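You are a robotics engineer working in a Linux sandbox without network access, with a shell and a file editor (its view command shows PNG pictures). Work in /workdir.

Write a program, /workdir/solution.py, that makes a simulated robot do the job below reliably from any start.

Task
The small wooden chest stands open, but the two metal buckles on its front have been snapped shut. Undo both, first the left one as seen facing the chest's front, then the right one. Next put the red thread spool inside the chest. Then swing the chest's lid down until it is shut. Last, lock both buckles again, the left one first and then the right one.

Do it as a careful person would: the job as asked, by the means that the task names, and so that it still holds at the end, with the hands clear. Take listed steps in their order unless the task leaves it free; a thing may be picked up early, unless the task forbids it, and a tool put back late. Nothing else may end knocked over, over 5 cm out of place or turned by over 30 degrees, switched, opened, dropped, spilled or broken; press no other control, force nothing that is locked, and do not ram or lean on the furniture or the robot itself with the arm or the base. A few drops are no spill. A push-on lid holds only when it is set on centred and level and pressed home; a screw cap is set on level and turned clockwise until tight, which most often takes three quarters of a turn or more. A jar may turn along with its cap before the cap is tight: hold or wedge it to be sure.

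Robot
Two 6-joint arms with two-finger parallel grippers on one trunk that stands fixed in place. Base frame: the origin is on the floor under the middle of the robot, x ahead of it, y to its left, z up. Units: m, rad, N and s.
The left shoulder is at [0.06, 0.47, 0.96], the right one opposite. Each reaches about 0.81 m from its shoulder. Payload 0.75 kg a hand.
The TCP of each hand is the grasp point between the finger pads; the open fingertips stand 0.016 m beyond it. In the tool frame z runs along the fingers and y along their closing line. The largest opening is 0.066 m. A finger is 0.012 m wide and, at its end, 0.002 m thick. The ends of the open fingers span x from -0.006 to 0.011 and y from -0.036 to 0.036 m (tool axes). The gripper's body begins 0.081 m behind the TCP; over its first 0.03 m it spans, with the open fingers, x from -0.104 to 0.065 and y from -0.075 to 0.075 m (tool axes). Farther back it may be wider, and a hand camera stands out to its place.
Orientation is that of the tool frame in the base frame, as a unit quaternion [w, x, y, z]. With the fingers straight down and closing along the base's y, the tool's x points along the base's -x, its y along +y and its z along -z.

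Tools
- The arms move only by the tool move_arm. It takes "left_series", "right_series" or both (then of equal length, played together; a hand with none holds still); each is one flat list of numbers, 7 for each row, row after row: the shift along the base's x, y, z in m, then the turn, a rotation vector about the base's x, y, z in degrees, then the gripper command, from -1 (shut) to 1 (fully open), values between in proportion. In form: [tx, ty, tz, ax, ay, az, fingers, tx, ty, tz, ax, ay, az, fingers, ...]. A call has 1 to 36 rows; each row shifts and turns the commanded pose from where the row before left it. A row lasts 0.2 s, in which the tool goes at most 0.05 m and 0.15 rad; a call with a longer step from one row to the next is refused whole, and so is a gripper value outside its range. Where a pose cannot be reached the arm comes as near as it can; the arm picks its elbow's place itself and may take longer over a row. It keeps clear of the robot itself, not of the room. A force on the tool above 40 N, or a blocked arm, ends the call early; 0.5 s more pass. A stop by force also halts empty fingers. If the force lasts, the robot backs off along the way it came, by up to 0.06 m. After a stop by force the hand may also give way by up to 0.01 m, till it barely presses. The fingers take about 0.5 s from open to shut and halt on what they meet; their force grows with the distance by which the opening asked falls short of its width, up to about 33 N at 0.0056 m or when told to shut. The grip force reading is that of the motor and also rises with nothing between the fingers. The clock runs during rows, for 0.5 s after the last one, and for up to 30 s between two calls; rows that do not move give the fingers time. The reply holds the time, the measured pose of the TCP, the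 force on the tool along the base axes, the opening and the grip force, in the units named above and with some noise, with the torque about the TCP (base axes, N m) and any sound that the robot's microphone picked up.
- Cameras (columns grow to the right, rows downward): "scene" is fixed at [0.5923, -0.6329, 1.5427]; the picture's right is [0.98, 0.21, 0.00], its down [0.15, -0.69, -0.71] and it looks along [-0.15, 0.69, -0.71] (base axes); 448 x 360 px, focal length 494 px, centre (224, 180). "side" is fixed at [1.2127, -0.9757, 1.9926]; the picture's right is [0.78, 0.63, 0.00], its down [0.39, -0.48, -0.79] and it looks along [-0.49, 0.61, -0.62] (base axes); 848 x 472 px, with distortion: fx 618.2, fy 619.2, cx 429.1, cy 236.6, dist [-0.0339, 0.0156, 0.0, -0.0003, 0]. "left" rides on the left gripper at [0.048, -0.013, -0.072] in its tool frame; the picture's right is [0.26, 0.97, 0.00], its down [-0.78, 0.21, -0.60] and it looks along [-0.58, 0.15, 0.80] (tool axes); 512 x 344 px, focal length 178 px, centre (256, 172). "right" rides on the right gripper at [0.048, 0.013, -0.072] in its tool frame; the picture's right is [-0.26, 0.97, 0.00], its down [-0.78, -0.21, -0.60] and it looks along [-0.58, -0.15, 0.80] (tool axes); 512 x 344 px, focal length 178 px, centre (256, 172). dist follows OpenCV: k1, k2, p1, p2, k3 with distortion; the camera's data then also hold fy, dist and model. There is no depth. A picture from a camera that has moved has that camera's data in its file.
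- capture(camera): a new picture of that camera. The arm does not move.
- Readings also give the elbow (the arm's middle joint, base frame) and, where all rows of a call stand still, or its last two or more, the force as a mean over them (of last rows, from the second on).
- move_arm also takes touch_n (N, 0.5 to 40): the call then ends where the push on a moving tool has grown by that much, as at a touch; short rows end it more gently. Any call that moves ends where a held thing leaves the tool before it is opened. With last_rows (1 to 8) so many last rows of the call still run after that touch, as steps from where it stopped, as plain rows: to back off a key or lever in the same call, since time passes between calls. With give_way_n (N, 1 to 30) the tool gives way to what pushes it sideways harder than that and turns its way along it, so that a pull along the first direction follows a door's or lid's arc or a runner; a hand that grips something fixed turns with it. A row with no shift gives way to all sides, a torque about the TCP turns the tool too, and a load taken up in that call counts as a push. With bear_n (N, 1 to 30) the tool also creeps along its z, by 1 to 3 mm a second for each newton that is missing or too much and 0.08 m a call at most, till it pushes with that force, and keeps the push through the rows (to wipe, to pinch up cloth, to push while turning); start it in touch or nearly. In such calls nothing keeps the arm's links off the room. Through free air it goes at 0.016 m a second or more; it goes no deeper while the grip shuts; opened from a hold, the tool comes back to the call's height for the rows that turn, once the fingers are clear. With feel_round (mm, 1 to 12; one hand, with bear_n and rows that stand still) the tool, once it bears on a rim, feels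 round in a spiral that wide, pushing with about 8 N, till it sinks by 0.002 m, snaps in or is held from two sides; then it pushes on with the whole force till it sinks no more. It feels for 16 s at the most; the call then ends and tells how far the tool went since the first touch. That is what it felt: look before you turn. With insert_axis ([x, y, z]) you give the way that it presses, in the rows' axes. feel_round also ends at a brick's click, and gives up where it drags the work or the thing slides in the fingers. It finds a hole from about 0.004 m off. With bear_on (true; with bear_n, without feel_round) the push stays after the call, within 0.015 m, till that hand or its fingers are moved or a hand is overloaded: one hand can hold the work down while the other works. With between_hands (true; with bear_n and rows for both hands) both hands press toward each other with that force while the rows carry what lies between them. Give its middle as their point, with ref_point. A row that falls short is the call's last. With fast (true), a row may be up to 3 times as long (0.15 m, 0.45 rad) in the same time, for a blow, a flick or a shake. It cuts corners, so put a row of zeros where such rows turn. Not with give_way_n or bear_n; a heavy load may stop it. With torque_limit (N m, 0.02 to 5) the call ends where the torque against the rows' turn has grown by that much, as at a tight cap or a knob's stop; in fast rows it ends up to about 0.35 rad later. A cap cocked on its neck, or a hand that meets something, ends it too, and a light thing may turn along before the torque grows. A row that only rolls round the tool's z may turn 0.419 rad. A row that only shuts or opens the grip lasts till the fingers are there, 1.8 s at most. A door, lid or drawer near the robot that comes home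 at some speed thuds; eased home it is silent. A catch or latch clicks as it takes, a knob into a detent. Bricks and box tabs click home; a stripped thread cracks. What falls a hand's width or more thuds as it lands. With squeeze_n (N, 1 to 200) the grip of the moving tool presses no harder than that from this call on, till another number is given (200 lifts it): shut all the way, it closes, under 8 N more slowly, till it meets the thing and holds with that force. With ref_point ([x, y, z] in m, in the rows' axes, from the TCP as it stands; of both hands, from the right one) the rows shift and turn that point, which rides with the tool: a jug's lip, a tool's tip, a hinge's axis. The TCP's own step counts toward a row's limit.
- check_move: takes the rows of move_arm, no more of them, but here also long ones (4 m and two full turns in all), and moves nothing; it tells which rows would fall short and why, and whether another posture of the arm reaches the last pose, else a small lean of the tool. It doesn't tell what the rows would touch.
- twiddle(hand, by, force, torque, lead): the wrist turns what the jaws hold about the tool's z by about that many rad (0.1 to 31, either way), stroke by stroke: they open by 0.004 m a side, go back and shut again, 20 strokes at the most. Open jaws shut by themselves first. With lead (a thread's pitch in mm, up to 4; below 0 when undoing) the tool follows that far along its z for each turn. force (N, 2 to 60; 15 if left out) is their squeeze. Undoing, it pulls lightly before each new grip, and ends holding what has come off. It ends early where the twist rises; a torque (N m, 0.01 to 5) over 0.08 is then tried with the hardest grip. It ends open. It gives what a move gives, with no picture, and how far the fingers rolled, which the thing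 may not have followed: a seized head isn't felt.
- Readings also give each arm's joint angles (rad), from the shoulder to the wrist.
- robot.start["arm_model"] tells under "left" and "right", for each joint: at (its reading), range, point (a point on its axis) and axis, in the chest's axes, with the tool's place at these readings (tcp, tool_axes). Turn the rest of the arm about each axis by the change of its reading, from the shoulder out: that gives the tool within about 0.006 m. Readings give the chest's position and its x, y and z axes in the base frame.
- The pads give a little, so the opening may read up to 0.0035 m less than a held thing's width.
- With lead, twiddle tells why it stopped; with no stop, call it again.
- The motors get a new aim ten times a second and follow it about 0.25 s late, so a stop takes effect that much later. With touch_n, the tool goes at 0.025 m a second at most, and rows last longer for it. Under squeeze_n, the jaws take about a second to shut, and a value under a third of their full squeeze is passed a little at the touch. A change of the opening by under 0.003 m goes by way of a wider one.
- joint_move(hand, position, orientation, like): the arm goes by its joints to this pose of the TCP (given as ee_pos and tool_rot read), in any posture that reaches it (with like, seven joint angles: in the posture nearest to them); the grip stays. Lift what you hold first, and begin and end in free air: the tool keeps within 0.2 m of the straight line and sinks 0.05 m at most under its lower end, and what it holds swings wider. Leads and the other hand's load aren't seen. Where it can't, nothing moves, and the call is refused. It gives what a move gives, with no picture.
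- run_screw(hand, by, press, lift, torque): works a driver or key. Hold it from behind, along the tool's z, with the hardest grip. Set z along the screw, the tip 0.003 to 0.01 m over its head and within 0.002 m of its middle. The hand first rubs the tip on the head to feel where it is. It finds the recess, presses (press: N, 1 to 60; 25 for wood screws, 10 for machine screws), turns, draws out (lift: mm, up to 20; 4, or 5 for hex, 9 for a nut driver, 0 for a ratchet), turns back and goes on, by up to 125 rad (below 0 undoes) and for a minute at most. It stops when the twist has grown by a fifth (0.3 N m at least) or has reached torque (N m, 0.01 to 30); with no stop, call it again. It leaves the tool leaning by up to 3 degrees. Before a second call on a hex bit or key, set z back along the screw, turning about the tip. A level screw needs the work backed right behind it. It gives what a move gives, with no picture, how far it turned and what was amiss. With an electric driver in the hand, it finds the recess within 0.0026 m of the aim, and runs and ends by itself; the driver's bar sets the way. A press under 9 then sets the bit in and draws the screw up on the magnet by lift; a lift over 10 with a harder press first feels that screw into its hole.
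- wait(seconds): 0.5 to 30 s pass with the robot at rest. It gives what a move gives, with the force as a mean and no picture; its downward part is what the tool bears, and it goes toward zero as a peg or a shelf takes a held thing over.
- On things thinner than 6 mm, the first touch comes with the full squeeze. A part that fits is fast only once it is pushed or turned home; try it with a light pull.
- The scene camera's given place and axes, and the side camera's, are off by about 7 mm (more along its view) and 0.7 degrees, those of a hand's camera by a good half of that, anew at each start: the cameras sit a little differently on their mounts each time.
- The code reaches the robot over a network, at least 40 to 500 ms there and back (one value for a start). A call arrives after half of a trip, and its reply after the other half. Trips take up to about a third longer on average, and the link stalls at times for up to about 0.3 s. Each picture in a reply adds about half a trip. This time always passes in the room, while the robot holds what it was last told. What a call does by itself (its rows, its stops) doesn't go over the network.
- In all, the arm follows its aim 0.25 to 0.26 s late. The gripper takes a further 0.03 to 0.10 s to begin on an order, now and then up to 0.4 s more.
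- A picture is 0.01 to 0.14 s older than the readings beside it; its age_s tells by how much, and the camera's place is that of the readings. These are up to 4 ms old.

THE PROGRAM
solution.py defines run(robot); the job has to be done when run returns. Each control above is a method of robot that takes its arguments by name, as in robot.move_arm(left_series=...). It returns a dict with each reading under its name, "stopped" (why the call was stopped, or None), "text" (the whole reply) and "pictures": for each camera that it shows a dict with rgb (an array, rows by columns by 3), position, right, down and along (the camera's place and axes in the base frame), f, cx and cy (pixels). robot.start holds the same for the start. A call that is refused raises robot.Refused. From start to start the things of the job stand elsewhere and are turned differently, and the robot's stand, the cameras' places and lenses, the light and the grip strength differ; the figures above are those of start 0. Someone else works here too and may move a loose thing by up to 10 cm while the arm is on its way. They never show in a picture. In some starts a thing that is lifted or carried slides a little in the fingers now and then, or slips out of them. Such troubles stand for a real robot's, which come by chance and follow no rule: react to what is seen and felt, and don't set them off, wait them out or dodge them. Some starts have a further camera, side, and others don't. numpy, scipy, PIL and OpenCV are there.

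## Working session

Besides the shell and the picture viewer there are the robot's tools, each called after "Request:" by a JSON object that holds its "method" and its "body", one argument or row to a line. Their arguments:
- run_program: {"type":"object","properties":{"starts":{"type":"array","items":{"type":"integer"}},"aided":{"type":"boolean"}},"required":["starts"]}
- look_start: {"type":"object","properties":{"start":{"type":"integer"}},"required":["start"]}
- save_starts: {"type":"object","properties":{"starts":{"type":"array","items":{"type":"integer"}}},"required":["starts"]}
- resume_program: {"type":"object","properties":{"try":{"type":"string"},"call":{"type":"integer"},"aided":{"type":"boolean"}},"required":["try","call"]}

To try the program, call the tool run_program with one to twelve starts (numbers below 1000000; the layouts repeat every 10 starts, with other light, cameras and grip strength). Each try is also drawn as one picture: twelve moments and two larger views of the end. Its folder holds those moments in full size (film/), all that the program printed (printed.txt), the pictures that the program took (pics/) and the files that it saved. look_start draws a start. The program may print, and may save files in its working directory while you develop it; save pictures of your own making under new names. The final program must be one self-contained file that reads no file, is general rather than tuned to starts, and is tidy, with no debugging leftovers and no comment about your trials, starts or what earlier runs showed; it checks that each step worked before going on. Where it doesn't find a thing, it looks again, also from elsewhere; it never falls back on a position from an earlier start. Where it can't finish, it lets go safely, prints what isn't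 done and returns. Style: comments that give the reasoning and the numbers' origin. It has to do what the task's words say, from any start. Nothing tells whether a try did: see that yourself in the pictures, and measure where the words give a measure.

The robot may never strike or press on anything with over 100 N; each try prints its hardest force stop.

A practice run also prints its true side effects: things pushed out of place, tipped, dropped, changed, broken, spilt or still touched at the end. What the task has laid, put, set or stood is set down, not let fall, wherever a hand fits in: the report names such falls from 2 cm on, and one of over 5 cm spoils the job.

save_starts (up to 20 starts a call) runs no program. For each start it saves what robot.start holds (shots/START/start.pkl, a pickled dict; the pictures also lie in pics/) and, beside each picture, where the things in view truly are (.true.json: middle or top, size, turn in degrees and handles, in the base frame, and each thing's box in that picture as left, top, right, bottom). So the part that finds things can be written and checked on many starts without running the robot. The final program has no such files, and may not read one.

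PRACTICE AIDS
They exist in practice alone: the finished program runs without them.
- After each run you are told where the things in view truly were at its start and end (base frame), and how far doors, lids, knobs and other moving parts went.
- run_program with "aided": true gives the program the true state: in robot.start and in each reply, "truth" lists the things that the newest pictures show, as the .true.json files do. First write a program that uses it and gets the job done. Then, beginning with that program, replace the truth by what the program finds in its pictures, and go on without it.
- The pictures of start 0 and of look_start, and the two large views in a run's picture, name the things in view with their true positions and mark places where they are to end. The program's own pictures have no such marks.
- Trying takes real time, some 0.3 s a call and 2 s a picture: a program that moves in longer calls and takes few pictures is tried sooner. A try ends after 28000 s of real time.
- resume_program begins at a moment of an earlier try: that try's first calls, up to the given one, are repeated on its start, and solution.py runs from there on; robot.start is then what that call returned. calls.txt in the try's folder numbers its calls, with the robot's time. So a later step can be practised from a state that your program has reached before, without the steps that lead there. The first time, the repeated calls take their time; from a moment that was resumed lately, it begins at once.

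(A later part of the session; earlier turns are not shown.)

```bash
cd /workdir; cat src/30_vision.py src/40_world.py
```

```text
# ---------------------------------------------------------------- fitting edges

class Picture:
    """A camera's picture. Poses given to it are (place, axes) of the camera."""

    def __init__(self, data):
        self.rgb = data["rgb"]
        self.smooth = cv2.GaussianBlur(self.rgb.astype(np.float32), (0, 0), 0.6)
        self.focal = np.array([data["f"], data.get("fy", data["f"])])
        self.centre = np.array([data["cx"], data["cy"]]) - 0.5
        self.dist = np.array(data["dist"]) if data.get("dist") is not None else np.zeros(5)
        axes = np.c_[data["right"], data["down"], data["along"]]
        self.given = np.array(data["position"]), Rotation.from_matrix(axes).as_matrix()
        self.covered = np.zeros(self.rgb.shape[:2], np.uint8)

    def project(self, pose, points):
        """Pixels of points; those behind the camera land far outside the picture."""
        local = (np.asarray(points, float) - pose[0]) @ pose[1]
        plane = local[..., :2] / np.maximum(local[..., 2:], 0.004)
        if self.dist.any():
            r2 = np.minimum((plane ** 2).sum(-1, keepdims=True), 1.5)
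            plane = plane * (1 + self.dist[0] * r2 + self.dist[1] * r2 ** 2)
        return plane * self.focal + self.centre + 1e4 * (local[..., 2:] < 0.004)

    def ray(self, pose, pixel):
        plane = (np.asarray(pixel, float) - self.centre) / self.focal
        r2 = plane @ plane
        return pose[1] @ unit([*plane / (1 + self.dist[0] * r2 + self.dist[1] * r2 ** 2), 1])

    def shows(self, pixels):
        """Which pixels are in the picture and not covered."""
        size = np.array(self.covered.shape[::-1])
        x, y = np.moveaxis(np.clip(np.round(pixels), 0, size - 1).astype(int), -1, 0)
        return ((pixels > 2) & (pixels < size - 3)).all(-1) & (self.covered[y, x] == 0)

    def cover(self, pose, points, margin=3):
        """Leave out the part of the picture in which a convex body is seen."""
        hull = cv2.convexHull(self.project(pose, points).astype(np.int32))
        cv2.fillConvexPoly(self.covered, hull, 1)
        cv2.polylines(self.covered, [hull], True, 1, 2 * margin)


ANY_SIDE = (0, 0, 0)


class Shape:
    """Straight edges (start, end, way to the brighter side), and blocks that hide them."""

    def __init__(self, edges, blocks=()):
        self.edges = np.array(edges, float)
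        self.blocks = blocks        # (lowest corner, highest corner, lid angle)

    def hidden(self, eye, points):
        hidden = np.zeros(points.shape[:-1], bool)
        for low, high, angle in self.blocks:
            start = on_lid(eye, -angle)
            way = on_lid(points, -angle) - start + 1e-9
            # Blocks are taken 0.8 mm smaller, so that they don't hide their own edges.
            a, b = (np.add(low, 8e-4) - start) / way, (np.add(high, -8e-4) - start) / way
            enter, leave = np.minimum(a, b).max(-1), np.maximum(a, b).min(-1)
            hidden |= (enter < leave) & (enter < 1) & (leave > 0)
        return hidden

    def pieces(self, picture, pose, length):
        """The edges' visible parts, cut into pieces about length pixels long."""
        along = np.linspace(0, 1, 150)[:, None]
        points = self.edges[:, None, 0] * (1 - along) + self.edges[:, None, 1] * along
        pixels = picture.project(pose, points)
        visible = picture.shows(pixels) & ~self.hidden(pose[0], points)
        pieces = []
        for edge, pts, pix, seen in zip(self.edges, points, pixels, visible):
            bounds = np.flatnonzero(np.diff(np.r_[0, seen, 0])).reshape(-1, 2)
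            for first, last in bounds:
                run = np.linalg.norm(pix[first:last] - pix[first], axis=1)
                count = int(run[-1] / length + 0.55)
                cuts = first + np.searchsorted(run, np.linspace(0, run[-1] - 1e-6, count + 1))
                pieces += [(pts[a], pts[b], edge[2]) for a, b in zip(cuts, cuts[1:]) if b > a]
        return np.array(pieces).reshape(-1, 3, 3)


def chest_shape(lid):
    """The chest with its lid at this angle; None leaves the lid out."""
    a, b, band = HALF_U, HALF_V, HALF_V + BAND_THICK
    edges = [((-0.15, -b, 0), (0.15, -b, 0), (0, -1, -1))]
    for s in (-1, 1):
        edges += [((s * 0.156, -band, 0), (s * 0.177, -band, 0), (0, -1, -1)),
                  ((s * a, -band + 7e-4, 0), (s * a, -band + 7e-4, 0.06), ANY_SIDE),
                  ((s * BAND_U, -band, 0.002), (s * BAND_U, -band, 0.06), ANY_SIDE),
                  ((s * a, -b, 0.102), (s * a, -b, RIM), ANY_SIDE),
                  ((s * a, -b, 0), (s * a, b, 0), (s, 0, -1)),
                  ((s * a, b, 0), (s * a, b, RIM), ANY_SIDE),
                  ((s * a, -b, RIM), (s * a, b, RIM), ANY_SIDE)]
    edges.append(((-0.15, -b, RIM), (0.15, -b, RIM), ANY_SIDE))
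    i, j = a - WALL, b - WALL
    blocks = [((-a, -b, 0), (a, -j, RIM), 0), ((-a, j, 0), (a, b, RIM), 0),
              ((-a, -b, 0), (-i, b, RIM), 0), ((i, -b, 0), (a, b, RIM), 0),
              ((-a, -b, 0), (a, b, 0.02), 0)]
    # The rim's top catches more light than the walls inside.
    edges += [((-i, -j, RIM), (i, -j, RIM), (0, -1, 0)), ((-i, j, RIM), (i, j, RIM), (0, 1, 1))]
    edges += [((s * i, -j, RIM), (s * i, j, RIM), (s, 0, 0)) for s in (-1, 1)]
    if lid is not None:
        top = RIM + LID_HEIGHT
        own = [((-0.15, -b, top), (0.15, -b, top), ANY_SIDE),
               ((-0.15, b, top), (0.15, b, top), ANY_SIDE)]
        for s in (-1, 1):
            own += [((s * a, -b, top), (s * a, b, top), ANY_SIDE),
                    ((s * a, -b, RIM), (s * a, -b, top), ANY_SIDE)]
        if lid > 5:
            # The hanging straps hide the front half of the lid's side walls.
            own += [((-0.15, -b, RIM), (0.15, -b, RIM), ANY_SIDE),
                    ((-0.15, -j, RIM), (0.15, -j, RIM), (0, -1, 0))]
            for s in (-1, 1):
                own += [((s * a, 0.01, RIM), (s * a, b, RIM), ANY_SIDE),
                        ((s * i, 0.01, RIM), (s * i, j, RIM), (s, 0, 0))]
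        edges += [(*on_lid([p, q], lid), about_u(-lid) @ side) for p, q, side in own]
        blocks += [((-a, -b, RIM), (a, -j, top), lid), ((-a, j, RIM), (a, b, top), lid),
                   ((-a, -b, RIM), (-i, b, top), lid), ((i, -b, RIM), (a, b, top), lid),
                   ((-a, -b, top - WALL), (a, b, top), lid)]
    return Shape(edges, blocks)


def on_finger(points, side, gap):
    """Tool-frame places of points given in mm on one finger (y outwards from its pad)."""
    return (np.array(points) / 1000 + [0, gap / 2, 0]) * [1, side, 1]


def finger_shape(gap):
    """The fingers' edges that a hand camera sees, triangulated over several openings."""
    outline = [((7.0, 0, 16.2), (-2.0, 0, 16.8), ANY_SIDE),        # the tip's end
               ((-2.4, 0, 17.0), (-23.0, 5.8, -40), ANY_SIDE),     # far edge
               ((7.2, 4.0, 16.0), (14.4, 20.0, -20), ANY_SIDE),    # near, outer edge
               ((1.3, 1.8, -0.5), (-17.7, 7.1, -53), (-1, 0, 0)),  # rim of the window
               ((1.3, 1.8, -0.5), (3.2, 3.9, -14), (1, 0, 0))]
    return Shape([(*on_finger([p, q], side, gap), bright)
                  for side in (-1, 1) for p, q, bright in outline])


def cover_fingers(picture, mount, gap):
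    blade = [(7.6, 0, 16.5), (-2.4, 0, 17), (7.4, 4, 16.5), (19, 28, -42), (17, 4, -38),
             (-33, 7, -62), (0, 7, -62)]
    root = [(x, y, z) for y in (5, 34)
            for x, z in ((16, -38), (23, -46), (24, -54), (16, -70), (-30, -70), (-26, -50))]
    for side in (-1, 1):
        for part in (blade, root):
            picture.cover(mount, on_finger(part, side, gap))


class Profiles:
    """Contrast across each piece of edge, out to reach pixels on both sides."""

    def __init__(self, picture, pose, pieces, reach):
        self.picture, self.pose, self.ends = picture, pose, pieces[:, :2]
        a, b = picture.project(pose, self.ends).transpose(1, 0, 2)
        self.middle = (a + b) / 2
        self.normal = (b - a)[:, ::-1] * [-1, 1] / np.linalg.norm(b - a, axis=1)[:, None]
        steps = np.arange(-reach - 1, reach + 1.01, 0.5)
        line = a[:, None] + np.linspace(0, 1, 12)[:, None] * (b - a)[:, None]
        grid = line[:, :, None] + steps[:, None] * self.normal[:, None, None]
        grid = grid.reshape(-1, len(steps), 2).astype(np.float32)
        colour = cv2.remap(picture.smooth, grid, None, cv2.INTER_LINEAR,
                           borderMode=cv2.BORDER_REPLICATE)
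        colour = colour.reshape(len(a), 12, len(steps), 3).mean(1)
        change = colour[:, 2:] - colour[:, :-2]
        centre = self.ends.mean(1)
        bright = picture.project(pose, centre + pieces[:, 2] * 1e-3) - picture.project(pose, centre)
        wrong_way = change.mean(2) * (bright * self.normal).sum(1)[:, None] < 0
        self.offsets = steps[1:-1]
        self.slope = np.where(wrong_way, 0, np.sqrt((change ** 2).mean(2)))
        # Relative to the brightness around, so that light and shade don't matter.
        self.contrast = self.slope / (cv2.blur(colour.mean(2), (9, 1))[:, 1:-1] + 15)

    def expected(self, pose):
        """How far each piece would lie along its normal with the camera at pose."""
        return ((self.picture.project(pose, self.ends).mean(1) - self.middle) * self.normal).sum(1)

    def jacobian(self):
        return np.array([self.expected(shifted(self.pose, d)) / 1e-5 for d in np.eye(6) * 1e-5]).T

    def peaks(self):
        """Offset and weight (0 to 1) of each piece's four clearest edges."""
        s = self.slope
        height = np.where((s[:, 1:-1] > s[:, :-2]) & (s[:, 1:-1] >= s[:, 2:]),
                          self.contrast[:, 1:-1], 0)
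        best, row = np.argsort(-height, axis=1)[:, :4], np.arange(len(s))[:, None]
        a, b, c = s[row, best], s[row, best + 1], s[row, best + 2]
        offset = self.offsets[best + 1] + 0.25 * (a - c) / np.minimum(a - 2 * b + c, -1e-6)
        return np.where(height[row, best] > 0, offset, 0), edge_weight(height[row, best])


def edge_weight(contrast):
    """Wood grain stays under a contrast of about 0.06; true edges are above it."""
    return contrast ** 2 / (contrast ** 2 + 0.06 ** 2)


def rough_pose(picture, shape, pose, spread):
    """The most promising change of pose, by a random search within the spread."""
    pieces = shape.pieces(picture, pose, 18)
    if len(pieces) < 8:
        return np.zeros(6)
    profiles = Profiles(picture, pose, pieces, 45)
    worth = cv2.GaussianBlur(edge_weight(0.75 * profiles.contrast), (25, 1), 3.5)
    scale, random = np.linalg.cholesky(spread), np.random.default_rng(0)
    effect = profiles.jacobian() @ scale
    tries = np.r_[np.zeros((1, 6)), random.normal(size=(6000, 6))]
    for shrink in 0.35 * 0.7 ** np.arange(6):
        place = np.round((tries @ effect.T - profiles.offsets[0]) * 2).astype(int)
        value = worth[np.arange(len(pieces)), np.clip(place, 0, worth.shape[1] - 1)].mean(1)
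        best = tries[np.argsort(0.002 * (tries ** 2).sum(1) - value)[:100]]
        tries = np.r_[best, np.repeat(best, 30, 0) + random.normal(size=(3000, 6)) * shrink]
    return scale @ best[0]


def refine_pose(picture, shape, pose, spread, delta):
    """Robust fit of the edges, from pose changed by delta and with spread as its prior.

    Returns the change, its covariance, and the share of the edges that was found.
    """
    prior = np.linalg.inv(spread)
    for reach, sigma in ((7, 3.0), (4, 1.5), (3, 0.8)):
        now = shifted(pose, delta)
        pieces = shape.pieces(picture, now, 12)
        if len(pieces) < 12:
            return np.zeros(6), spread, 0.0
        profiles = Profiles(picture, now, pieces, reach)
        (offsets, weights), jac = profiles.peaks(), profiles.jacobian()
        for _ in range(8):
            misses = offsets - profiles.expected(shifted(pose, delta))[:, None]
            fits = weights * np.exp(-0.5 * (misses / sigma) ** 2)
            pick = np.arange(len(fits)), fits.argmax(1)
            weighted = jac.T * fits[pick] / sigma ** 2
            information = weighted @ jac + prior
            delta = delta + np.linalg.solve(information, weighted @ misses[pick] - prior @ delta)
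    return delta, np.linalg.inv(information), fits[pick].mean()


def fit_pose(picture, shape, pose, spread):
    """The better of the fits from the expected pose and from a search around it."""
    prior = np.linalg.inv(spread)
    fits = [refine_pose(picture, shape, pose, spread, start)
            for start in (np.zeros(6), rough_pose(picture, shape, pose, spread))]
    return max(fits, key=lambda fit: fit[2] - 0.002 * fit[0] @ prior @ fit[0])


# ---------------------------------------------------------------- where things are

class World:
    """Kalman filter for the chest's pose and for the errors of arms and cameras."""

    CHEST = slice(0, 4)     # x, y, z and yaw in the base frame
    PART = {"right": slice(4, 10), "left": slice(10, 16),       # true minus read joint angles
            "scene": slice(16, 22), "side": slice(22, 28)}      # true minus given camera pose
    GOOD_FIT = 0.55         # right fits find 0.7 to 0.9 of the edges, wrong ones under 0.5

    def __init__(self, robot):
        self.robot = robot
        self.arms = {hand: Arm(robot, hand) for hand in ("left", "right")}
        self.lid = LID_OPEN
        self.state = np.zeros(28)
        # The task's figures: tools are 2 to 6 degrees off, fixed cameras 7 mm and 0.7 degrees.
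        joints, camera = [0.015, 0.02, 0.02, 0.03, 0.04, 0.03], [0.008] * 3 + [0.01] * 3
        self.spread = np.diag([0.015, 0.015, 0.008, 0.03] + joints * 2 + camera * 2) ** 2
        self.mounts, self.finger_pictures, self.last_look = {}, {}, {}
        for hand, arm in self.arms.items():
            picture = Picture(robot.start["pictures"][hand])
            position, axes = arm.forward(arm.q)
            self.mounts[hand] = axes.T @ (picture.given[0] - position), axes.T @ picture.given[1]
            self.finger_pictures[hand] = [picture]
            self.last_look[hand] = arm.q
        self.given_mounts = dict(self.mounts)

    def to_chest(self, pose, state=None):
        state = self.state if state is None else state
        axes = turn([0, 0, state[3]])
        return (pose[0] - state[:3]) @ axes, axes.T @ pose[1]

    def to_base(self, pose):
        axes = turn([0, 0, self.state[3]])
        return self.state[:3] + axes @ pose[0], axes @ pose[1]

    def tool(self, hand, state=None):
        """True pose of a hand's TCP in the chest frame."""
        state = self.state if state is None else state
        arm = self.arms[hand]
        return self.to_chest(arm.forward(arm.q + state[self.PART[hand]]), state)

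    def tip(self, hand):
        position, axes = self.tool(hand)
        return position + axes @ TIP

    def posture(self, hand, tip, axes, near=None):
        """The joint readings at which the fingertips are at tip, in the chest frame."""
        arm, error = self.arms[hand], self.state[self.PART[hand]]
        near = arm.q if near is None else near
        return arm.inverse(self.to_base((tip - axes @ TIP, axes)), near + error) - error

    def camera(self, name, picture, state=None):
        """True pose of a camera in the chest frame."""
        state = self.state if state is None else state
        if name not in self.arms:
            return self.to_chest(shifted(picture.given, state[self.PART[name]]), state)
        position, axes = self.tool(name, state)
        return position + axes @ self.mounts[name][0], axes @ self.mounts[name][1]

    def calibrate(self, hand):
        """Find where the camera sits on its hand, from how it sees the open fingers.

        In the mean of several pictures the fingers stay sharp and the rest fades.
        """
        pictures = self.finger_pictures[hand]
        mean = pictures[0]
        mean.smooth = np.mean([cv2.GaussianBlur(p.rgb.astype(np.float32), (0, 0), 0.6)
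                               for p in pictures], axis=0)
        spread = np.diag([0.004] * 3 + [0.004] * 3) ** 2
        given = self.given_mounts[hand]
        delta, _, found = fit_pose(mean, finger_shape(MAX_GAP), given, spread)
        if found > self.GOOD_FIT:
            self.mounts[hand] = shifted(given, delta)
        return found

    def doubt_chest(self, distance):
        """Allow for the chest having been pushed about this far."""
        self.spread[self.CHEST, self.CHEST] += np.diag([distance, distance, 0, distance * 4]) ** 2

    def capture(self, name):
        picture = Picture(self.robot.capture(camera=name)["pictures"][name])
        if name in self.arms:
            arm, part = self.arms[name], self.PART[name]
            if arm.gap > MAX_GAP - 0.001 and len(self.finger_pictures[name]) < 6:
                self.finger_pictures[name].append(picture)
                self.calibrate(name)
            cover_fingers(picture, self.mounts[name], arm.gap)
            # Play and sag make the joints' errors drift by some mrad as the arm moves.
            drift = 0.0015 + 0.012 * np.minimum(np.abs(arm.q - self.last_look[name]), 0.6)
            self.spread[part, part] += np.diag(drift ** 2)
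            self.last_look[name] = arm.q
        return picture

    def prior(self, name, picture):
        """Expected camera pose, its covariance, and its Jacobian by the state."""
        pose = self.camera(name, picture)
        jac = np.zeros((6, len(self.state)))
        for i in np.r_[self.CHEST, self.PART[name]]:
            nudged = self.state + 1e-5 * np.eye(len(self.state))[i]
            jac[:, i] = pose_change(pose, self.camera(name, picture, nudged)) / 1e-5
        return pose, jac @ self.spread @ jac.T + np.diag([2e-4] * 3 + [1e-3] * 3) ** 2, jac

    def learn(self, name, picture):
        """Fit the chest in a picture, and if it fits, correct the state by that."""
        pose, spread, jac = self.prior(name, picture)
        delta, left, picture.found = fit_pose(picture, chest_shape(self.lid), pose, spread)
        if picture.found > self.GOOD_FIT:
            gain = self.spread @ jac.T @ np.linalg.inv(spread)
            self.state = self.state + gain @ delta
            self.spread = self.spread - gain @ (spread - left) @ gain.T
        picture.pose = self.camera(name, picture)
        return picture.found > self.GOOD_FIT

    def look(self, name):
        picture = self.capture(name)
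        self.learn(name, picture)
        return picture

    def path(self, hand, waypoints, step=0.025):
        """Postures along straight lines through (tip, axes) waypoints."""
        q, start, postures = self.arms[hand].q, (self.tip(hand), self.tool(hand)[1]), []
        for end in waypoints:
            change = pose_change(start, end)
            count = int(max(np.linalg.norm(change[:3]) / step, np.linalg.norm(change[3:]) / 0.1)) + 1
            for i in range(1, count + 1):
                q = self.posture(hand, *shifted(start, change * i / count), near=q)
                postures.append(q)
            start = end
        return postures

    def move(self, hand, *waypoints, step=0.025, **options):
        waypoints = [(np.asarray(tip, float), axes) for tip, axes in waypoints]
        return self.arms[hand].follow(self.path(hand, waypoints, step), **options)

    def reach(self, hand, tip, axes, tolerance=0.0013, **options):
        """Move through free air to a pose, and make up for what the joints fall short."""
        for _ in range(4):
            if not self.move(hand, (tip, axes), **options):
                return False
            if np.linalg.norm(self.tip(hand) - tip) < tolerance:
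                break
        return True
```

```bash
cd /workdir; cat dev/mk.sh dev/dbg.py dev/e9.py dev/base.py dev/mont.py dev/z1.py dev/z2.py
```

```text
#!/bin/bash
cd /workdir; cat src/[0-8]*.py dev/dbg.py dev/$1 > solution.py; python3 -m py_compile solution.py && date
# ---- development aids
import pickle
np.set_printoptions(precision=1,suppress=True,linewidth=160)
LOG=[]
def dump(): pickle.dump(LOG,open('log.pkl','wb'))
def truth(rep):
    t=rep.get('truth') or []
    if isinstance(t,dict): t=t['things']
    return {x['name']:x for x in t}
def spy(robot,W):
    cap=robot.capture
    def capture(camera):
        r=cap(camera=camera); W.last_cap=r; return r
    robot.capture=capture
def peek(W,tag,name='right',learn=True):
    before=W.tip(name) if name in W.arms else None
    p=W.capture(name)
    if learn: W.learn(name,p)
    else: p.pose=W.camera(name,p); p.found=0
    T=truth(W.last_cap)
    ang={''.join(w[0] for w in k.replace('chest ','').split()).upper():v['now'] for k,v in T.items() if 'buckle' in k or k=='chest lid' or 'strap' in k}
    if name in W.arms:
        a=W.arms[name]
        print(tag,'t',a.reply['time_s'],'found %.2f'%p.found,'tip',W.tip(name)*1000,'d',(W.tip(name)-before)*1000,'gap %.1f'%(a.gap*1000),'F',np.array(a.reply[name+'_wrist_force']),ang,T.get('wooden chest',{}).get('centre'),a.reply['stopped'] or '',a.reply.get('sound',''))
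    else: print(tag,name,ang)
    LOG.append((tag,dict(pictures=W.last_cap['pictures'],truth=T,pose=p.pose,covered=p.covered,found=p.found,state=W.state.copy(),mounts=dict(W.mounts),q={h:a.q for h,a in W.arms.items()},gap={h:a.gap for h,a in W.arms.items()},lid=W.lid)))
    return p
def aided_world(robot):
    W=World(robot);spy(robot,W);T=truth(robot.start)
    W.state[:4]=[*T['wooden chest']['centre'][:2],0.76,np.radians(T['wooden chest']['yaw'])]
    return W
def arc(side,ang,r):
    a=np.radians(ang);return np.array([BUCKLE_U[side],BUCKLE_V-r*np.sin(a),BUCKLE_W-r*np.cos(a)])
PINCH=np.array([-0.0015,0,-0.003])
def now(W,name): return truth(W.last_cap)[name]['now']
def swing(W,side,a1,pitch,tag,sq,r=0.016,a0=None):
    h='right';a=W.arms[h];R=tool_axes(pitch);s=np.sign(BUCKLE_U[side])
    a0=now(W,side+' chest buckle')
    tip=lambda g: arc(side,g,r)-R@PINCH
    W.move(h,(tip(a0)+[0,-0.012,0.006],R),grip=0.6);peek(W,tag+'d')
    W.move(h,(tip(a0),R),step=0.004);peek(W,tag+'e');print('   want',tip(a0)*1000)
    a.set_gap(0,squeeze_n=sq)
    W.move(h,*[(tip(g),R) for g in np.linspace(a0,a1,int(abs(a1-a0)/12)+2)[1:]],free=False);W.doubt_chest(0.001);peek(W,tag+f'g');print('   want',tip(a1)*1000)
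    a.set_gap(0.055)
    W.move(h,(W.tip(h)+[0,-0.02,0.01],R),((BUCKLE_U[side]-s*0.02,-0.13,0.12),tool_axes(55)),grip=1);peek(W,tag+'j')
def on_strap(side,lid,s,d):
    s=np.radians(s);k={'left':0.11,'right':0.19}[side]
    return on_lid([BUCKLE_U[side]+d*k*np.sin(s),-0.0908+d*np.sin(s),0.146-d*np.cos(s)],lid)
def lidpose(ang,a=0,r=0.065,out=0):
    a=np.radians(a);z=np.array([np.cos(a),np.sin(a),0]);y=np.array([0,0,1]);x=np.cross(y,z)
    return on_lid([-HALF_U+0.008-out,LID_HINGE[1]-r,RIM+LID_HEIGHT/2],ang),about_u(-ang)@np.c_[x,y,z]
def stroke(W,side,a1,pitch,tag,sq=4,r=0.016,lead=0.004):
    h='right';a=W.arms[h];R=tool_axes(pitch)
    a0=now(W,side+' chest buckle')
    t0=arc(side,a0,r)-R@PINCH+[0,0.001,0]
    tip=lambda g: t0+arc(side,g,r+lead)-arc(side,a0,r+lead)
    W.move(h,(t0+[0,-0.012,0.006],R),grip=0.5);peek(W,tag+'d')
    W.reach(h,t0,R,step=0.004);print('   at',W.tip(h)*1000,'want',t0*1000)
    a.set_gap(0,squeeze_n=sq)
    W.move(h,*[(tip(g),R) for g in np.linspace(a0,a1,int(abs(a1-a0)/12)+2)[1:]],free=False);W.doubt_chest(0.0005);peek(W,tag+f'g');print('   want',tip(a1)*1000)
    a.set_gap(0.05)
def inspect(W,side,tag):
    h='right';s=np.sign(BUCKLE_U[side])
    W.move(h,(W.tip(h)+[0,-0.02,0.005],W.tool(h)[1]));W.move(h,((BUCKLE_U[side]-s*0.02,-0.13,0.12),tool_axes(52)),grip=1);peek(W,tag+'j')
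def push(W,side,a1,pitch,tag):
    h='right';a=W.arms[h];R=tool_axes(pitch)
    a0=now(W,side+' chest buckle')
    off=np.array([0,0,-0.002]) if a1<a0 else np.array([0.0066+0.0018,0,0.0056-0.0006])
    tip=lambda g: arc(side,g,0.020)+R@off
    g0=a0+(20 if a1<a0 else -20)
    W.move(h,(tip(g0)+[0,-0.018,0.005],R),grip=-0.6,squeeze_n=200)
    a.set_gap(0.013);W.reach(h,tip(g0),R,step=0.004);print('   at',W.tip(h)*1000,'want',tip(g0)*1000)
    W.move(h,*[(tip(g),R) for g in np.linspace(g0,a1,int(abs(a1-g0)/12)+2)[1:]],free=False);W.doubt_chest(0.0005);peek(W,tag+f'g');print('   want',tip(a1)*1000)
def run(robot):
  try:
    W=aided_world(robot);a=W.arms['right'];h='right'
    b=W.arms['left'];b.jump(b.inverse((np.array([0.28,0.45,1.17]),b.forward(b.q)[1]),b.q))
    a.jump(W.posture(h,np.array([-0.05,-0.18,0.27]),tool_axes(60)));peek(W,'a')
    for side in BUCKLE_U:
        S=side[0].upper()
        W.move(h,((BUCKLE_U[side],-0.15,0.15),tool_axes(55)));peek(W,S+'b')
        stroke(W,side,100,48,S+'1');inspect(W,side,S+'1')
        push(W,side,0 if S=='L' else 12,48,S+'2');inspect(W,side,S+'2')
    W.move(h,((0.10,-0.22,0.22),tool_axes(40)));peek(W,'w')
    h='left';b=W.arms[h]
    b.jump(W.posture(h,np.array([-0.30,0.0,0.30]),tool_axes(60,-90)));peek(W,'la',h)
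    b.jump(W.posture(h,np.array([-0.26,0.04,0.24]),lidpose(95)[1],near=np.array([0.4,0.3,2.2,-0.4,-1.0,0.3])))
    W.move(h,lidpose(95,out=0.035));peek(W,'ld',h)
    W.move(h,lidpose(95,out=-0.004),step=0.01)
    b.set_gap(0.040)
    W.move(h,*[lidpose(x,out=-0.004) for x in np.linspace(95,52,9)[1:]],free=False);W.lid=None
    print('  at',W.tip(h)*1000,'want',lidpose(52,out=-0.004)[0]*1000);peek(W,f'r52','right');peek(W,f'c52','scene',False)
    th=now(W,'chest lid');W.lid=th
    h='right';R=tool_axes(30);R2=tool_axes(42);d=0.06
    Q=lambda lid,s,R,deep=0.010:(on_strap('right',lid,s,d)+R[:,2]*deep,R)
    W.move(h,Q(th,th+5,R,-0.04),grip=0.5,squeeze_n=200);peek(W,'s1')
    W.move(h,Q(th,th+5,R),step=0.01)
    a.set_gap(0,squeeze_n=10);peek(W,'s3',h,False)
    s0=th+5
    W.move(h,*[Q(th,s0+(5-s0)*t,tool_axes(30+12*t)) for t in np.linspace(0,1,6)[1:]],free=False)
    h='left';b.set_gap(0.05);p,A=W.tip(h),W.tool(h)[1]
    W.move(h,(p-[0.035,0,0],A))
    A=tool_axes(15,-90)
    W.move(h,((-0.205,-0.005,0.185),A),grip=-1)
    W.move(h,((-0.160,-0.005,0.185),A),((-0.162,-0.080,0.185),A));peek(W,'t2',h,False);peek(W,'t3','scene',False)
    W.lid=None
    t0,s0=th,5
    for t1,s1,nxt,p in ((29,5,(-0.165,-0.104,0.155),20),(19,-3,(-0.166,-0.106,0.125),25),(9,-11,(-0.166,-0.106,0.11),28),(-1,-20,(-0.21,-0.106,0.125),28)):
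        W.move('right',*[Q(t0+(t1-t0)*t,s0+(s1-s0)*t,R2) for t in np.linspace(0,1,4)[1:]],free=False);t0,s0=t1,s1;peek(W,f'u{t1}','right',False)
        W.move('left',(nxt,tool_axes(p,-90)));peek(W,f'v{t1}','left',False)
    W.lid=0;h='right'
    a.set_gap(0.05);peek(W,'u6');inspect(W,'right','u7')
    W.move('left',((-0.27,-0.080,0.27),tool_axes(20,-90)))
    W.move(h,((0,-0.2,0.18),tool_axes(48)));peek(W,'u8')
    for side in BUCKLE_U:
        S=side[0].upper()
        W.move(h,((BUCKLE_U[side],-0.15,0.13),tool_axes(48)));peek(W,S+'bb')
        stroke(W,side,115,44,S+'4');inspect(W,side,S+'4')
        push(W,side,172,44,S+'5');inspect(W,side,S+'5')
  finally: dump()
import glob
exec(''.join(open(f).read() for f in sorted(glob.glob('/workdir/src/[0-8]*.py'))))
from mont import *
np.set_printoptions(precision=2,suppress=True,linewidth=160)
import json
class FakeRobot:
    def __init__(s,n): s.start=pickle.load(open(f'/workdir/shots/{n}/start.pkl','rb'))
def things(n):
    out={}
    for f in glob.glob(f'/workdir/shots/{n}/pics/*.true.json'):
        d=json.load(open(f)); d=d['things'] if isinstance(d,dict) else d
        out.update({x['name']:x for x in d})
    return out
def fake_world(n,known=True):
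    W=World(FakeRobot(n));T=things(n)
    if known: W.state[:4]=[*T['wooden chest']['centre'][:2],0.76,np.radians(T['wooden chest']['yaw'])]
    return W,T
import sys,pickle,cv2,numpy as np,glob
def load(run): return pickle.load(open(glob.glob(f'/workdir/runs/{run}*/**/log.pkl',recursive=True)[0],'rb'))
def tile(ims,n,path='/workdir/pics/m.png'):
    h=max(i.shape[0] for i in ims);w=max(i.shape[1] for i in ims)
    ims=[np.pad(i,((0,h-i.shape[0]),(0,w-i.shape[1]),(0,0))) for i in ims]
    while len(ims)%n: ims.append(ims[0]*0)
    cv2.imwrite(path,np.vstack([np.hstack(ims[i:i+n]) for i in range(0,len(ims),n)]))
if __name__=='__main__':
    L=load(sys.argv[1]); n=int(sys.argv[2]); sc=float(sys.argv[3]); tags=sys.argv[4:]
    ims=[]
    for tag,d in L:
        if tags and tag not in tags: continue
        for c,p in d['pictures'].items():
            im=p['rgb'][:,:,::-1]
            if c in('right','left'): im=im[::-1,::-1]
            elif not tags: continue
            im=cv2.resize(im,None,fx=sc,fy=sc,interpolation=cv2.INTER_CUBIC)
            cv2.putText(im,tag,(5,20),0,0.7,(0,255,255),2); ims.append(im)
    tile(ims,n)
import sys
exec(''.join(open('/workdir/src/'+f).read() for f in ['10_head.py','20_arm.py','30_vision.py','40_world.py']))
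from mont import *
L=load(sys.argv[1]); side=sys.argv[2]; tags=sys.argv[3:]
ims=[]
for tag,d in L:
    if tags and tag not in tags: continue
    for c,p in d['pictures'].items():
        P=Picture(p); c0=P.project(d['pose'],[BUCKLE_U[side],BUCKLE_V-0.005,BUCKLE_W+0.003])
        dist=np.linalg.norm(d['pose'][0]-[BUCKLE_U[side],BUCKLE_V,BUCKLE_W])
        half=P.focal[0]*0.042/dist; S=384
        k=2*half/S
        M=np.array([[-k,0,c0[0]+half],[0,-k,c0[1]+half]])
        im=cv2.warpAffine(p['rgb'][:,:,::-1].copy(),M,(S,S),flags=cv2.INTER_CUBIC|cv2.WARP_INVERSE_MAP)
        im=(255*(im/255.)**0.6).astype(np.uint8)
        cv2.putText(im,tag+' %s'%d['truth'].get(side+' chest buckle',{}).get('now'),(5,20),0,0.7,(0,255,255),2); ims.append(im)
tile(ims,4)
import sys
from base import *
L=load(sys.argv[1]); side=sys.argv[2]; tags=sys.argv[3:]
def loop(side,ang,r=0.0205,hv=-0.090,hw=0.066,w=0.0172,off=0):
    a=np.radians(ang+off);u=BUCKLE_U[side];d=np.array([0,-np.sin(a),-np.cos(a)])*r
    h=np.array([u,hv,hw]);e=np.array([w,0,0])
    return np.array([h-e,h-e+d,h+e+d,h+e])
ims=[]
for tag,d in L:
    if tags and tag not in tags: continue
    for c,p in d['pictures'].items():
        P=Picture(p); c0=P.project(d['pose'],[BUCKLE_U[side],BUCKLE_V-0.005,BUCKLE_W+0.003])
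        dist=np.linalg.norm(d['pose'][0]-[BUCKLE_U[side],BUCKLE_V,BUCKLE_W])
        half=P.focal[0]*0.042/dist; S=384
        k=2*half/S
        M=np.array([[-k,0,c0[0]+half],[0,-k,c0[1]+half]])
        im=cv2.warpAffine(p['rgb'][:,:,::-1].copy(),M,(S,S),flags=cv2.INTER_CUBIC|cv2.WARP_INVERSE_MAP)
        im=(255*(im/255.)**0.6).astype(np.uint8)
        ang=d['truth'].get(side+' chest buckle',{}).get('now')
        if ang is None: continue
        px=(P.project(d['pose'],loop(side,ang))-(c0+half))/-k
        cv2.polylines(im,[(px*16).astype(np.int32)],True,(0,0,255),1,cv2.LINE_AA,4)
        print(tag,d['pose'][0]*1000,d['truth'][side+' chest buckle'])
        cv2.putText(im,tag+' %s'%ang,(5,20),0,0.7,(0,255,255),2); ims.append(im)
tile(ims,4)
```

View /workdir/start0/pics/000_scene.png

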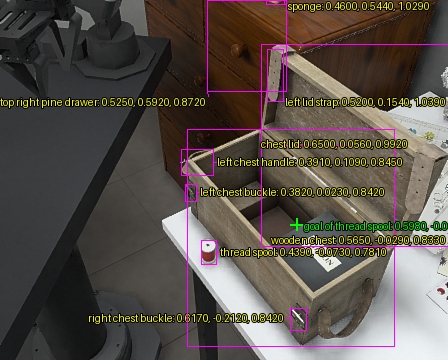

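```bash
cd /workdir; ls runs/011_start2 runs/011_start2/* | head -40; cat runs/011_start2/printed.txt; nproc; free -g
```

```text
runs/011_start2/calls.txt
runs/011_start2/film.png
runs/011_start2/log.pkl
runs/011_start2/printed.txt
runs/011_start2/solution.py

runs/011_start2:
calls.txt
film
film.png
log.pkl
pics
printed.txt
solution.py

runs/011_start2/film:
00_0s.png
01_19s.png
02_37s.png
03_56s.png
04_74s.png
05_92s.png
06_101s.png
07_118s.png
08_145s.png
09_173s.png
10_208s.png
11_239s.png

runs/011_start2/pics:
000_left.json
000_left.png
000_right.json
000_right.png
000_scene.json
000_scene.png
000_side.json
000_side.png
003_right.json
003_right.png
a t 3.3 found 0.87 tip [ -52.7 -185.1  266.5] d [-1.7 -4.8  3.9] gap 66.2 F [4.8 6.5 7.9] {'LB': 170.0, 'RB': 170.0, 'L': 95.0, 'LLS': 88.0, 'RLS': 88.0} [0.598, 0.012, 0.833]  
Lb t 6.4 found 0.85 tip [-169.  -143.6  150.2] d [-1.9  4.1 -2.1] gap 66.2 F [ -9.7 -18.1  -0.2] {'LB': 170.0, 'RB': 170.0, 'L': 95.0, 'LLS': 88.0, 'RLS': 88.0} [0.598, 0.012, 0.833]  
L1d t 8.9 found 0.87 tip [-165.1 -106.    83.8] d [ 1.1  0.  -0.3] gap 50.1 F [ -9.5 -17.    4.5] {'LB': 170.0, 'RB': 170.0, 'L': 95.0, 'LLS': 88.0} [0.598, 0.012, 0.833]  
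   at [-166.4  -94.2   76.9] want [-166.5  -93.9   78.5]
L1g t 18.5 found 0.89 tip [-166.7 -109.5   65.4] d [ 0.  -0.8 -1. ] gap 35.2 F [ -6.4 -12.1   0. ] {'LB': 126.9, 'RB': 170.0, 'L': 95.0, 'LLS': 88.4} [0.599, 0.012, 0.833] stopped in row 6 (right hand): the held thing left the tool; the commanded pose is now the measured one 
   want [-166.5 -110.1   62.3]
L1j t 22.8 found 0.80 tip [-146.9 -123.5  132.4] d [ 0.4 -0.6  1.3] gap 65.8 F [-0.6 -1.7 -9.1] {'LB': 127.7, 'RB': 170.0, 'L': 95.0, 'LLS': 88.4, 'RLS': 88.5} [0.599, 0.012, 0.833]  
   at [-167.7 -104.5   85.5] want [-166.5 -105.    84.4]
L2g t 35.4 found 0.90 tip [-167.6  -95.6   47.7] d [-0.4 -0.7 -0.9] gap 13.3 F [-10.1 -17.9   5.2] {'LB': 1.6, 'RB': 170.0, 'L': 95.0, 'LLS': 88.6} [0.599, 0.012, 0.833]  
   want [-166.5  -94.3   47.5]
L2j t 38.6 found 0.83 tip [-147.8 -127.   123.3] d [0.3 0.2 0.6] gap 66.1 F [-1.4 -2.1 -8.4] {'LB': 2.0, 'RB': 170.0, 'L': 95.0, 'LLS': 88.6, 'RLS': 88.6} [0.599, 0.012, 0.833]  
Rb t 42.9 found 0.89 tip [ 162.8 -150.3  148. ] d [ 0.8 -0.3  0.5] gap 66.1 F [-20.8  -7.7  -1.5] {'LB': 2.0, 'RB': 170.0, 'L': 95.0, 'RLS': 88.6, 'LLS': 88.6} [0.599, 0.012, 0.833]  
R1d t 45.5 found 0.88 tip [ 159.2 -107.4   82.3] d [-0.3 -1.  -0.7] gap 49.9 F [-16.2  -6.3   3.9] {'LB': 2.0, 'RB': 170.0, 'L': 95.0, 'RLS': 88.6} [0.599, 0.012, 0.833]  
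   at [166.  -93.8  78.4] want [166.5 -93.9  78.5]
R1g t 55.9 found 0.87 tip [ 166.5 -110.9   64.2] d [ 0.1 -0.8 -0.9] gap 37.6 F [5.9 0.8 5.6] {'LB': 2.0, 'RB': 106.6, 'L': 95.0, 'RLS': 88.8, 'LLS': 88.8} [0.599, 0.013, 0.833]  
   want [ 166.5 -110.1   62.3]
R1j t 60.5 found 0.88 tip [ 144.8 -129.   120.9] d [-0.3  0.3  1.1] gap 66.0 F [-3.2 -1.5 -8.6] {'LB': 2.0, 'RB': 105.3, 'L': 95.0, 'RLS': 88.8, 'LLS': 88.8} [0.599, 0.013, 0.833]  
   at [ 167.  -111.1   79.1] want [ 166.5 -110.7   79. ]
R2g t 70.9 found 0.91 tip [ 165.  -101.4   44.6] d [ 0.1 -0.6 -0.5] gap 12.8 F [-22.   -8.5   4.7] {'LB': 2.0, 'RB': 6.2, 'L': 95.0, 'RLS': 88.9} [0.599, 0.013, 0.833]  
   want [166.5 -98.5  47.9]
R2j t 74.0 found 0.87 tip [ 146.8 -127.5  121.8] d [-0.2 -0.1  0.2] gap 66.1 F [-3.3 -1.9 -8.6] {'LB': 2.0, 'RB': 4.8, 'L': 95.0, 'RLS': 88.9, 'LLS': 88.9} [0.599, 0.013, 0.833]  
w t 76.8 found 0.84 tip [ 101.8 -218.3  229.7] d [-0.2  0.4  0.1] gap 66.1 F [16.5  7.   0.7] {'LB': 2.0, 'RB': 4.8, 'L': 95.0, 'RLS': 88.9, 'LLS': 88.9} [0.599, 0.013, 0.833]  
la t 79.5 found 0.78 tip [-307.     8.4  303.2] d [-5.2  6.7  4.1] gap 66.0 F [0.  0.6 5.5] {'LB': 2.0, 'RB': 4.8, 'L': 95.0, 'LLS': 88.9, 'RLS': 88.9} [0.599, 0.013, 0.833]  
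ld t 85.3 found 0.68 tip [-200.4  116.8  212.7] d [ 4.8  6.6 -0.2] gap 66.0 F [-10.2   1.2   5.4] {'LB': 2.0, 'RB': 4.8, 'L': 95.0, 'LLS': 88.9, 'RLS': 88.9} [0.599, 0.013, 0.833]  
  at [-168.3   57.4  207.8] want [-169.    61.   208.4]
r52 t 76.8 found 0.85 tip [ 102.2 -218.9  230.2] d [ 0.6 -0.4  0.6] gap 66.1 F [16.5  7.   0.7] {'LB': 2.0, 'RB': 4.8, 'L': 44.8, 'LLS': 49.1, 'RLS': 48.8} [0.599, 0.013, 0.833]  
c52 scene {'LB': 2.0, 'RB': 4.8, 'L': 44.6, 'LLS': 49.1, 'RLS': 48.8}
s1 t 95.0 found 0.72 tip [176.7 -70.2 220.6] d [-0.3  0.3 -0.5] gap 49.9 F [-23.2  -7.3  -1.5] {'LB': 2.0, 'RB': 4.8, 'L': 43.9, 'RLS': 48.7, 'LLS': 49.1} [0.599, 0.013, 0.833]  
s3 t 100.5 found 0.00 tip [176.  -21.4 200.7] d [0. 0. 0.] gap 27.0 F [-7.  -3.   2.5] {'LB': 2.0, 'RB': 4.8, 'L': 43.2, 'RLS': 49.1, 'LLS': 49.0} [0.599, 0.013, 0.833]  
t2 t 110.2 found 0.00 tip [-161.4  -79.1  186.8] d [0. 0. 0.] gap 0.2 F [-6.9 10.1  3.2] {'LB': 2.0, 'RB': 4.8, 'L': 44.8, 'RLS': 0.5, 'LLS': 18.7} [0.6, 0.014, 0.833]  
t3 scene {'LB': 2.0, 'RB': 4.8, 'L': 44.8, 'RLS': 0.4, 'LLS': 18.7}
u29 t 112.6 found 0.00 tip [170.5 -81.2 182.7] d [0. 0. 0.] gap 24.4 F [28.7 10.7  2.7] {'LB': 2.0, 'RB': 4.8, 'L': 32.8, 'RLS': -5.3, 'LLS': -17.7} [0.629, 0.015, 0.834]  
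v29 t 114.3 found 0.00 tip [-165.9 -103.1  154.6] d [0. 0. 0.] gap 0.2 F [-5.8 10.2  3.6] {'LB': 2.0, 'RB': 4.8, 'L': 32.1, 'RLS': -5.9, 'LLS': 18.5} [0.629, 0.015, 0.833]  
u19 t 116.3 found 0.00 tip [168.9 -93.3 153.9] d [0. 0. 0.] gap 23.7 F [6.8 1.4 9.4] {'LB': 2.0, 'RB': 4.8, 'L': 26.3, 'RLS': -1.6, 'LLS': 15.8} [0.625, 0.009, 0.833]  
v19 t 118.0 found 0.00 tip [-166.3 -106.3  124.4] d [0. 0. 0.] gap 0.2 F [-6.3 10.   3.2] {'LB': 2.0, 'RB': 4.8, 'L': 26.4, 'RLS': -1.5, 'LLS': 15.9} [0.625, 0.009, 0.833]  
u9 t 119.8 found 0.00 tip [169.1 -93.1 153.9] d [0. 0. 0.] gap 24.2 F [13.7  2.2 23.2] {'LB': 1.9, 'RB': 4.8, 'L': 25.9, 'RLS': -2.9, 'LLS': 15.9} [0.625, 0.009, 0.833]  
v9 t 121.4 found 0.00 tip [-165.7 -105.2  110.2] d [0. 0. 0.] gap 0.2 F [-8.   8.5  4. ] {'LB': 1.9, 'RB': 4.8, 'L': 25.9, 'RLS': -2.9, 'LLS': 16.0} [0.625, 0.009, 0.833]  
u-1 t 123.7 found 0.00 tip [169.7 -92.  153.6] d [0. 0. 0.] gap 24.3 F [-8.9 -8.2 36.6] {'LB': 1.9, 'RB': 4.8, 'L': 25.6, 'RLS': -3.2, 'LLS': 15.9} [0.625, 0.01, 0.833]  
v-1 t 125.9 found 0.00 tip [-210.  -105.7  129.9] d [0. 0. 0.] gap 0.2 F [ 9.1 -8.4 -7.9] {'LB': 1.9, 'RB': 4.8, 'L': 25.6, 'RLS': -3.5, 'LLS': 15.9} [0.626, 0.01, 0.833]  
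u6 t 127.9 found 0.71 tip [159.6 -90.4 149.1] d [-10.1   1.8  -3.3] gap 50.1 F [ 0.3  0.1 -1.2] {'LB': 1.9, 'RB': 4.8, 'L': 3.3, 'RLS': 0.0, 'LLS': -3.5} [0.626, 0.01, 0.833]  
u7j t 131.8 found 0.42 tip [ 154.9 -115.   204.9] d [0. 0. 0.] gap 65.8 F [-19.5  -8.   -2.5] {'LB': 1.9, 'RB': 4.8, 'L': -0.0, 'LLS': -1.0, 'RLS': 0.1} [0.626, 0.01, 0.833]  
u8 t 137.3 found 0.62 tip [  -0.1 -185.4  260.5] d [-7.7 -1.8 -2.1] gap 65.8 F [15.9 10.4  2.6] {'LB': 1.9, 'RB': 4.8, 'L': -0.0, 'LLS': -1.0, 'RLS': 0.1} [0.626, 0.01, 0.833]  
Lbb t 140.8 found 0.65 tip [-158.4 -141.3  199. ] d [ 4.7 -0.8 -7.1] gap 65.8 F [ -8.1 -16.3  -1.9] {'LB': 1.9, 'RB': 4.8, 'L': -0.0, 'LLS': -1.0, 'RLS': 0.1} [0.626, 0.01, 0.833]  
L4d t 144.4 found 0.29 tip [-162.3  -99.6  119.2] d [0. 0. 0.] gap 49.6 F [ -7.7 -13.8   5.6] {'LB': 1.9, 'RB': 4.8, 'L': -0.0, 'LLS': -1.0, 'RLS': 0.1} [0.626, 0.01, 0.833]  
   at [-163.7  -78.4  110.6] want [-166.5  -91.4   46.8]
L4g t 171.0 found 0.61 tip [-168.   -91.1  146.3] d [0.5 0.7 3.2] gap 0.0 F [ 0.1 -2.2 -8.8] {'LB': 1.9, 'RB': 4.8, 'L': -0.0, 'LLS': -1.0, 'RLS': 0.1} [0.626, 0.01, 0.833]  
   want [-166.5 -108.9   75.3]
L4j t 176.2 found 0.59 tip [-147.5 -117.5  174.2] d [-2.5 -1.6 -0.6] gap 65.8 F [ -9.7 -13.9  -1.2] {'LB': 1.9, 'RB': 4.8, 'L': -0.0, 'LLS': -1.0, 'RLS': 0.1} [0.626, 0.01, 0.833]  
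   at [-165.1  -85.3   73.6] want [-166.5  -89.    37.5]
L5g t 197.1 found 0.28 tip [-163.5  -90.   107.8] d [0. 0. 0.] gap 12.9 F [ -9.4 -16.2   3.5] {'LB': 1.9, 'RB': 4.8, 'L': -0.0, 'LLS': -1.0, 'RLS': 0.1} [0.626, 0.01, 0.833]  
   want [-166.5  -98.    76.3]
L5j t 200.4 found 0.41 tip [-146.4 -114.7  154.2] d [0. 0. 0.] gap 66.0 F [-11.7 -16.6  -1.9] {'LB': 1.9, 'RB': 4.8, 'L': -0.0, 'LLS': -1.0, 'RLS': 0.1} [0.626, 0.01, 0.833]  
Rbb t 204.9 found 0.71 tip [ 178.1 -133.5  167.9] d [12.1 -2.2  6.5] gap 66.0 F [-18.8  -5.7   0.7] {'LB': 1.9, 'RB': 4.8, 'L': -0.0, 'RLS': 0.1, 'LLS': -1.0} [0.626, 0.01, 0.833]  
R4d t 207.6 found 0.52 tip [ 166.8 -100.9   73. ] d [0. 0. 0.] gap 50.1 F [-13.1  -5.5   6.2] {'LB': 1.9, 'RB': 4.8, 'L': -0.0, 'RLS': 0.1, 'LLS': -1.0} [0.626, 0.01, 0.833]  
   at [164.3 -94.6  50.1] want [166.5 -92.2  46.9]
R4g t 219.3 found 0.65 tip [166.4 -99.8  86. ] d [-2.8  0.8 -0.7] gap 27.0 F [-18.7  -6.3   4.5] {'LB': 1.9, 'RB': 44.2, 'L': -0.0, 'RLS': 0.1, 'LLS': -0.9} [0.629, 0.013, 0.833] stopped in row 6 (right hand): the held thing left the tool; the commanded pose is now the measured one 
   want [ 166.5 -108.7   75.3]
R4j t 225.1 found 0.43 tip [ 144.5 -126.3   89.7] d [0. 0. 0.] gap 66.0 F [-3.3 -1.4 -9.5] {'LB': 1.9, 'RB': 44.2, 'L': -0.0, 'RLS': 0.6, 'LLS': -0.9} [0.629, 0.013, 0.833]  
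   at [ 145.3 -130.4    5.4] want [ 166.5 -103.4   38.2]
R5g t 234.7 found 0.92 tip [ 167.  -113.8    4.1] d [ 1.3 -0.9 -1.5] gap 12.6 F [-22.9 -10.1  13.2] {'LB': 1.9, 'RB': 53.3, 'L': -0.0, 'RLS': 0.6, 'LLS': -0.9} [0.631, 0.014, 0.833]  
   want [166.5 -98.   76.3]
R5j t 238.3 found 0.64 tip [ 149.2 -128.5  101.2] d [ 1.  -1.6  2.5] gap 65.9 F [-1.1 -0.9 -8.4] {'LB': 1.9, 'RB': 53.3, 'L': -0.0, 'RLS': 0.6, 'LLS': -0.9} [0.631, 0.014, 0.833]  
2
               total        used        free      shared  buff/cache   available
Mem:               3           0           3           0           0           3
Swap:              0           0           0
```

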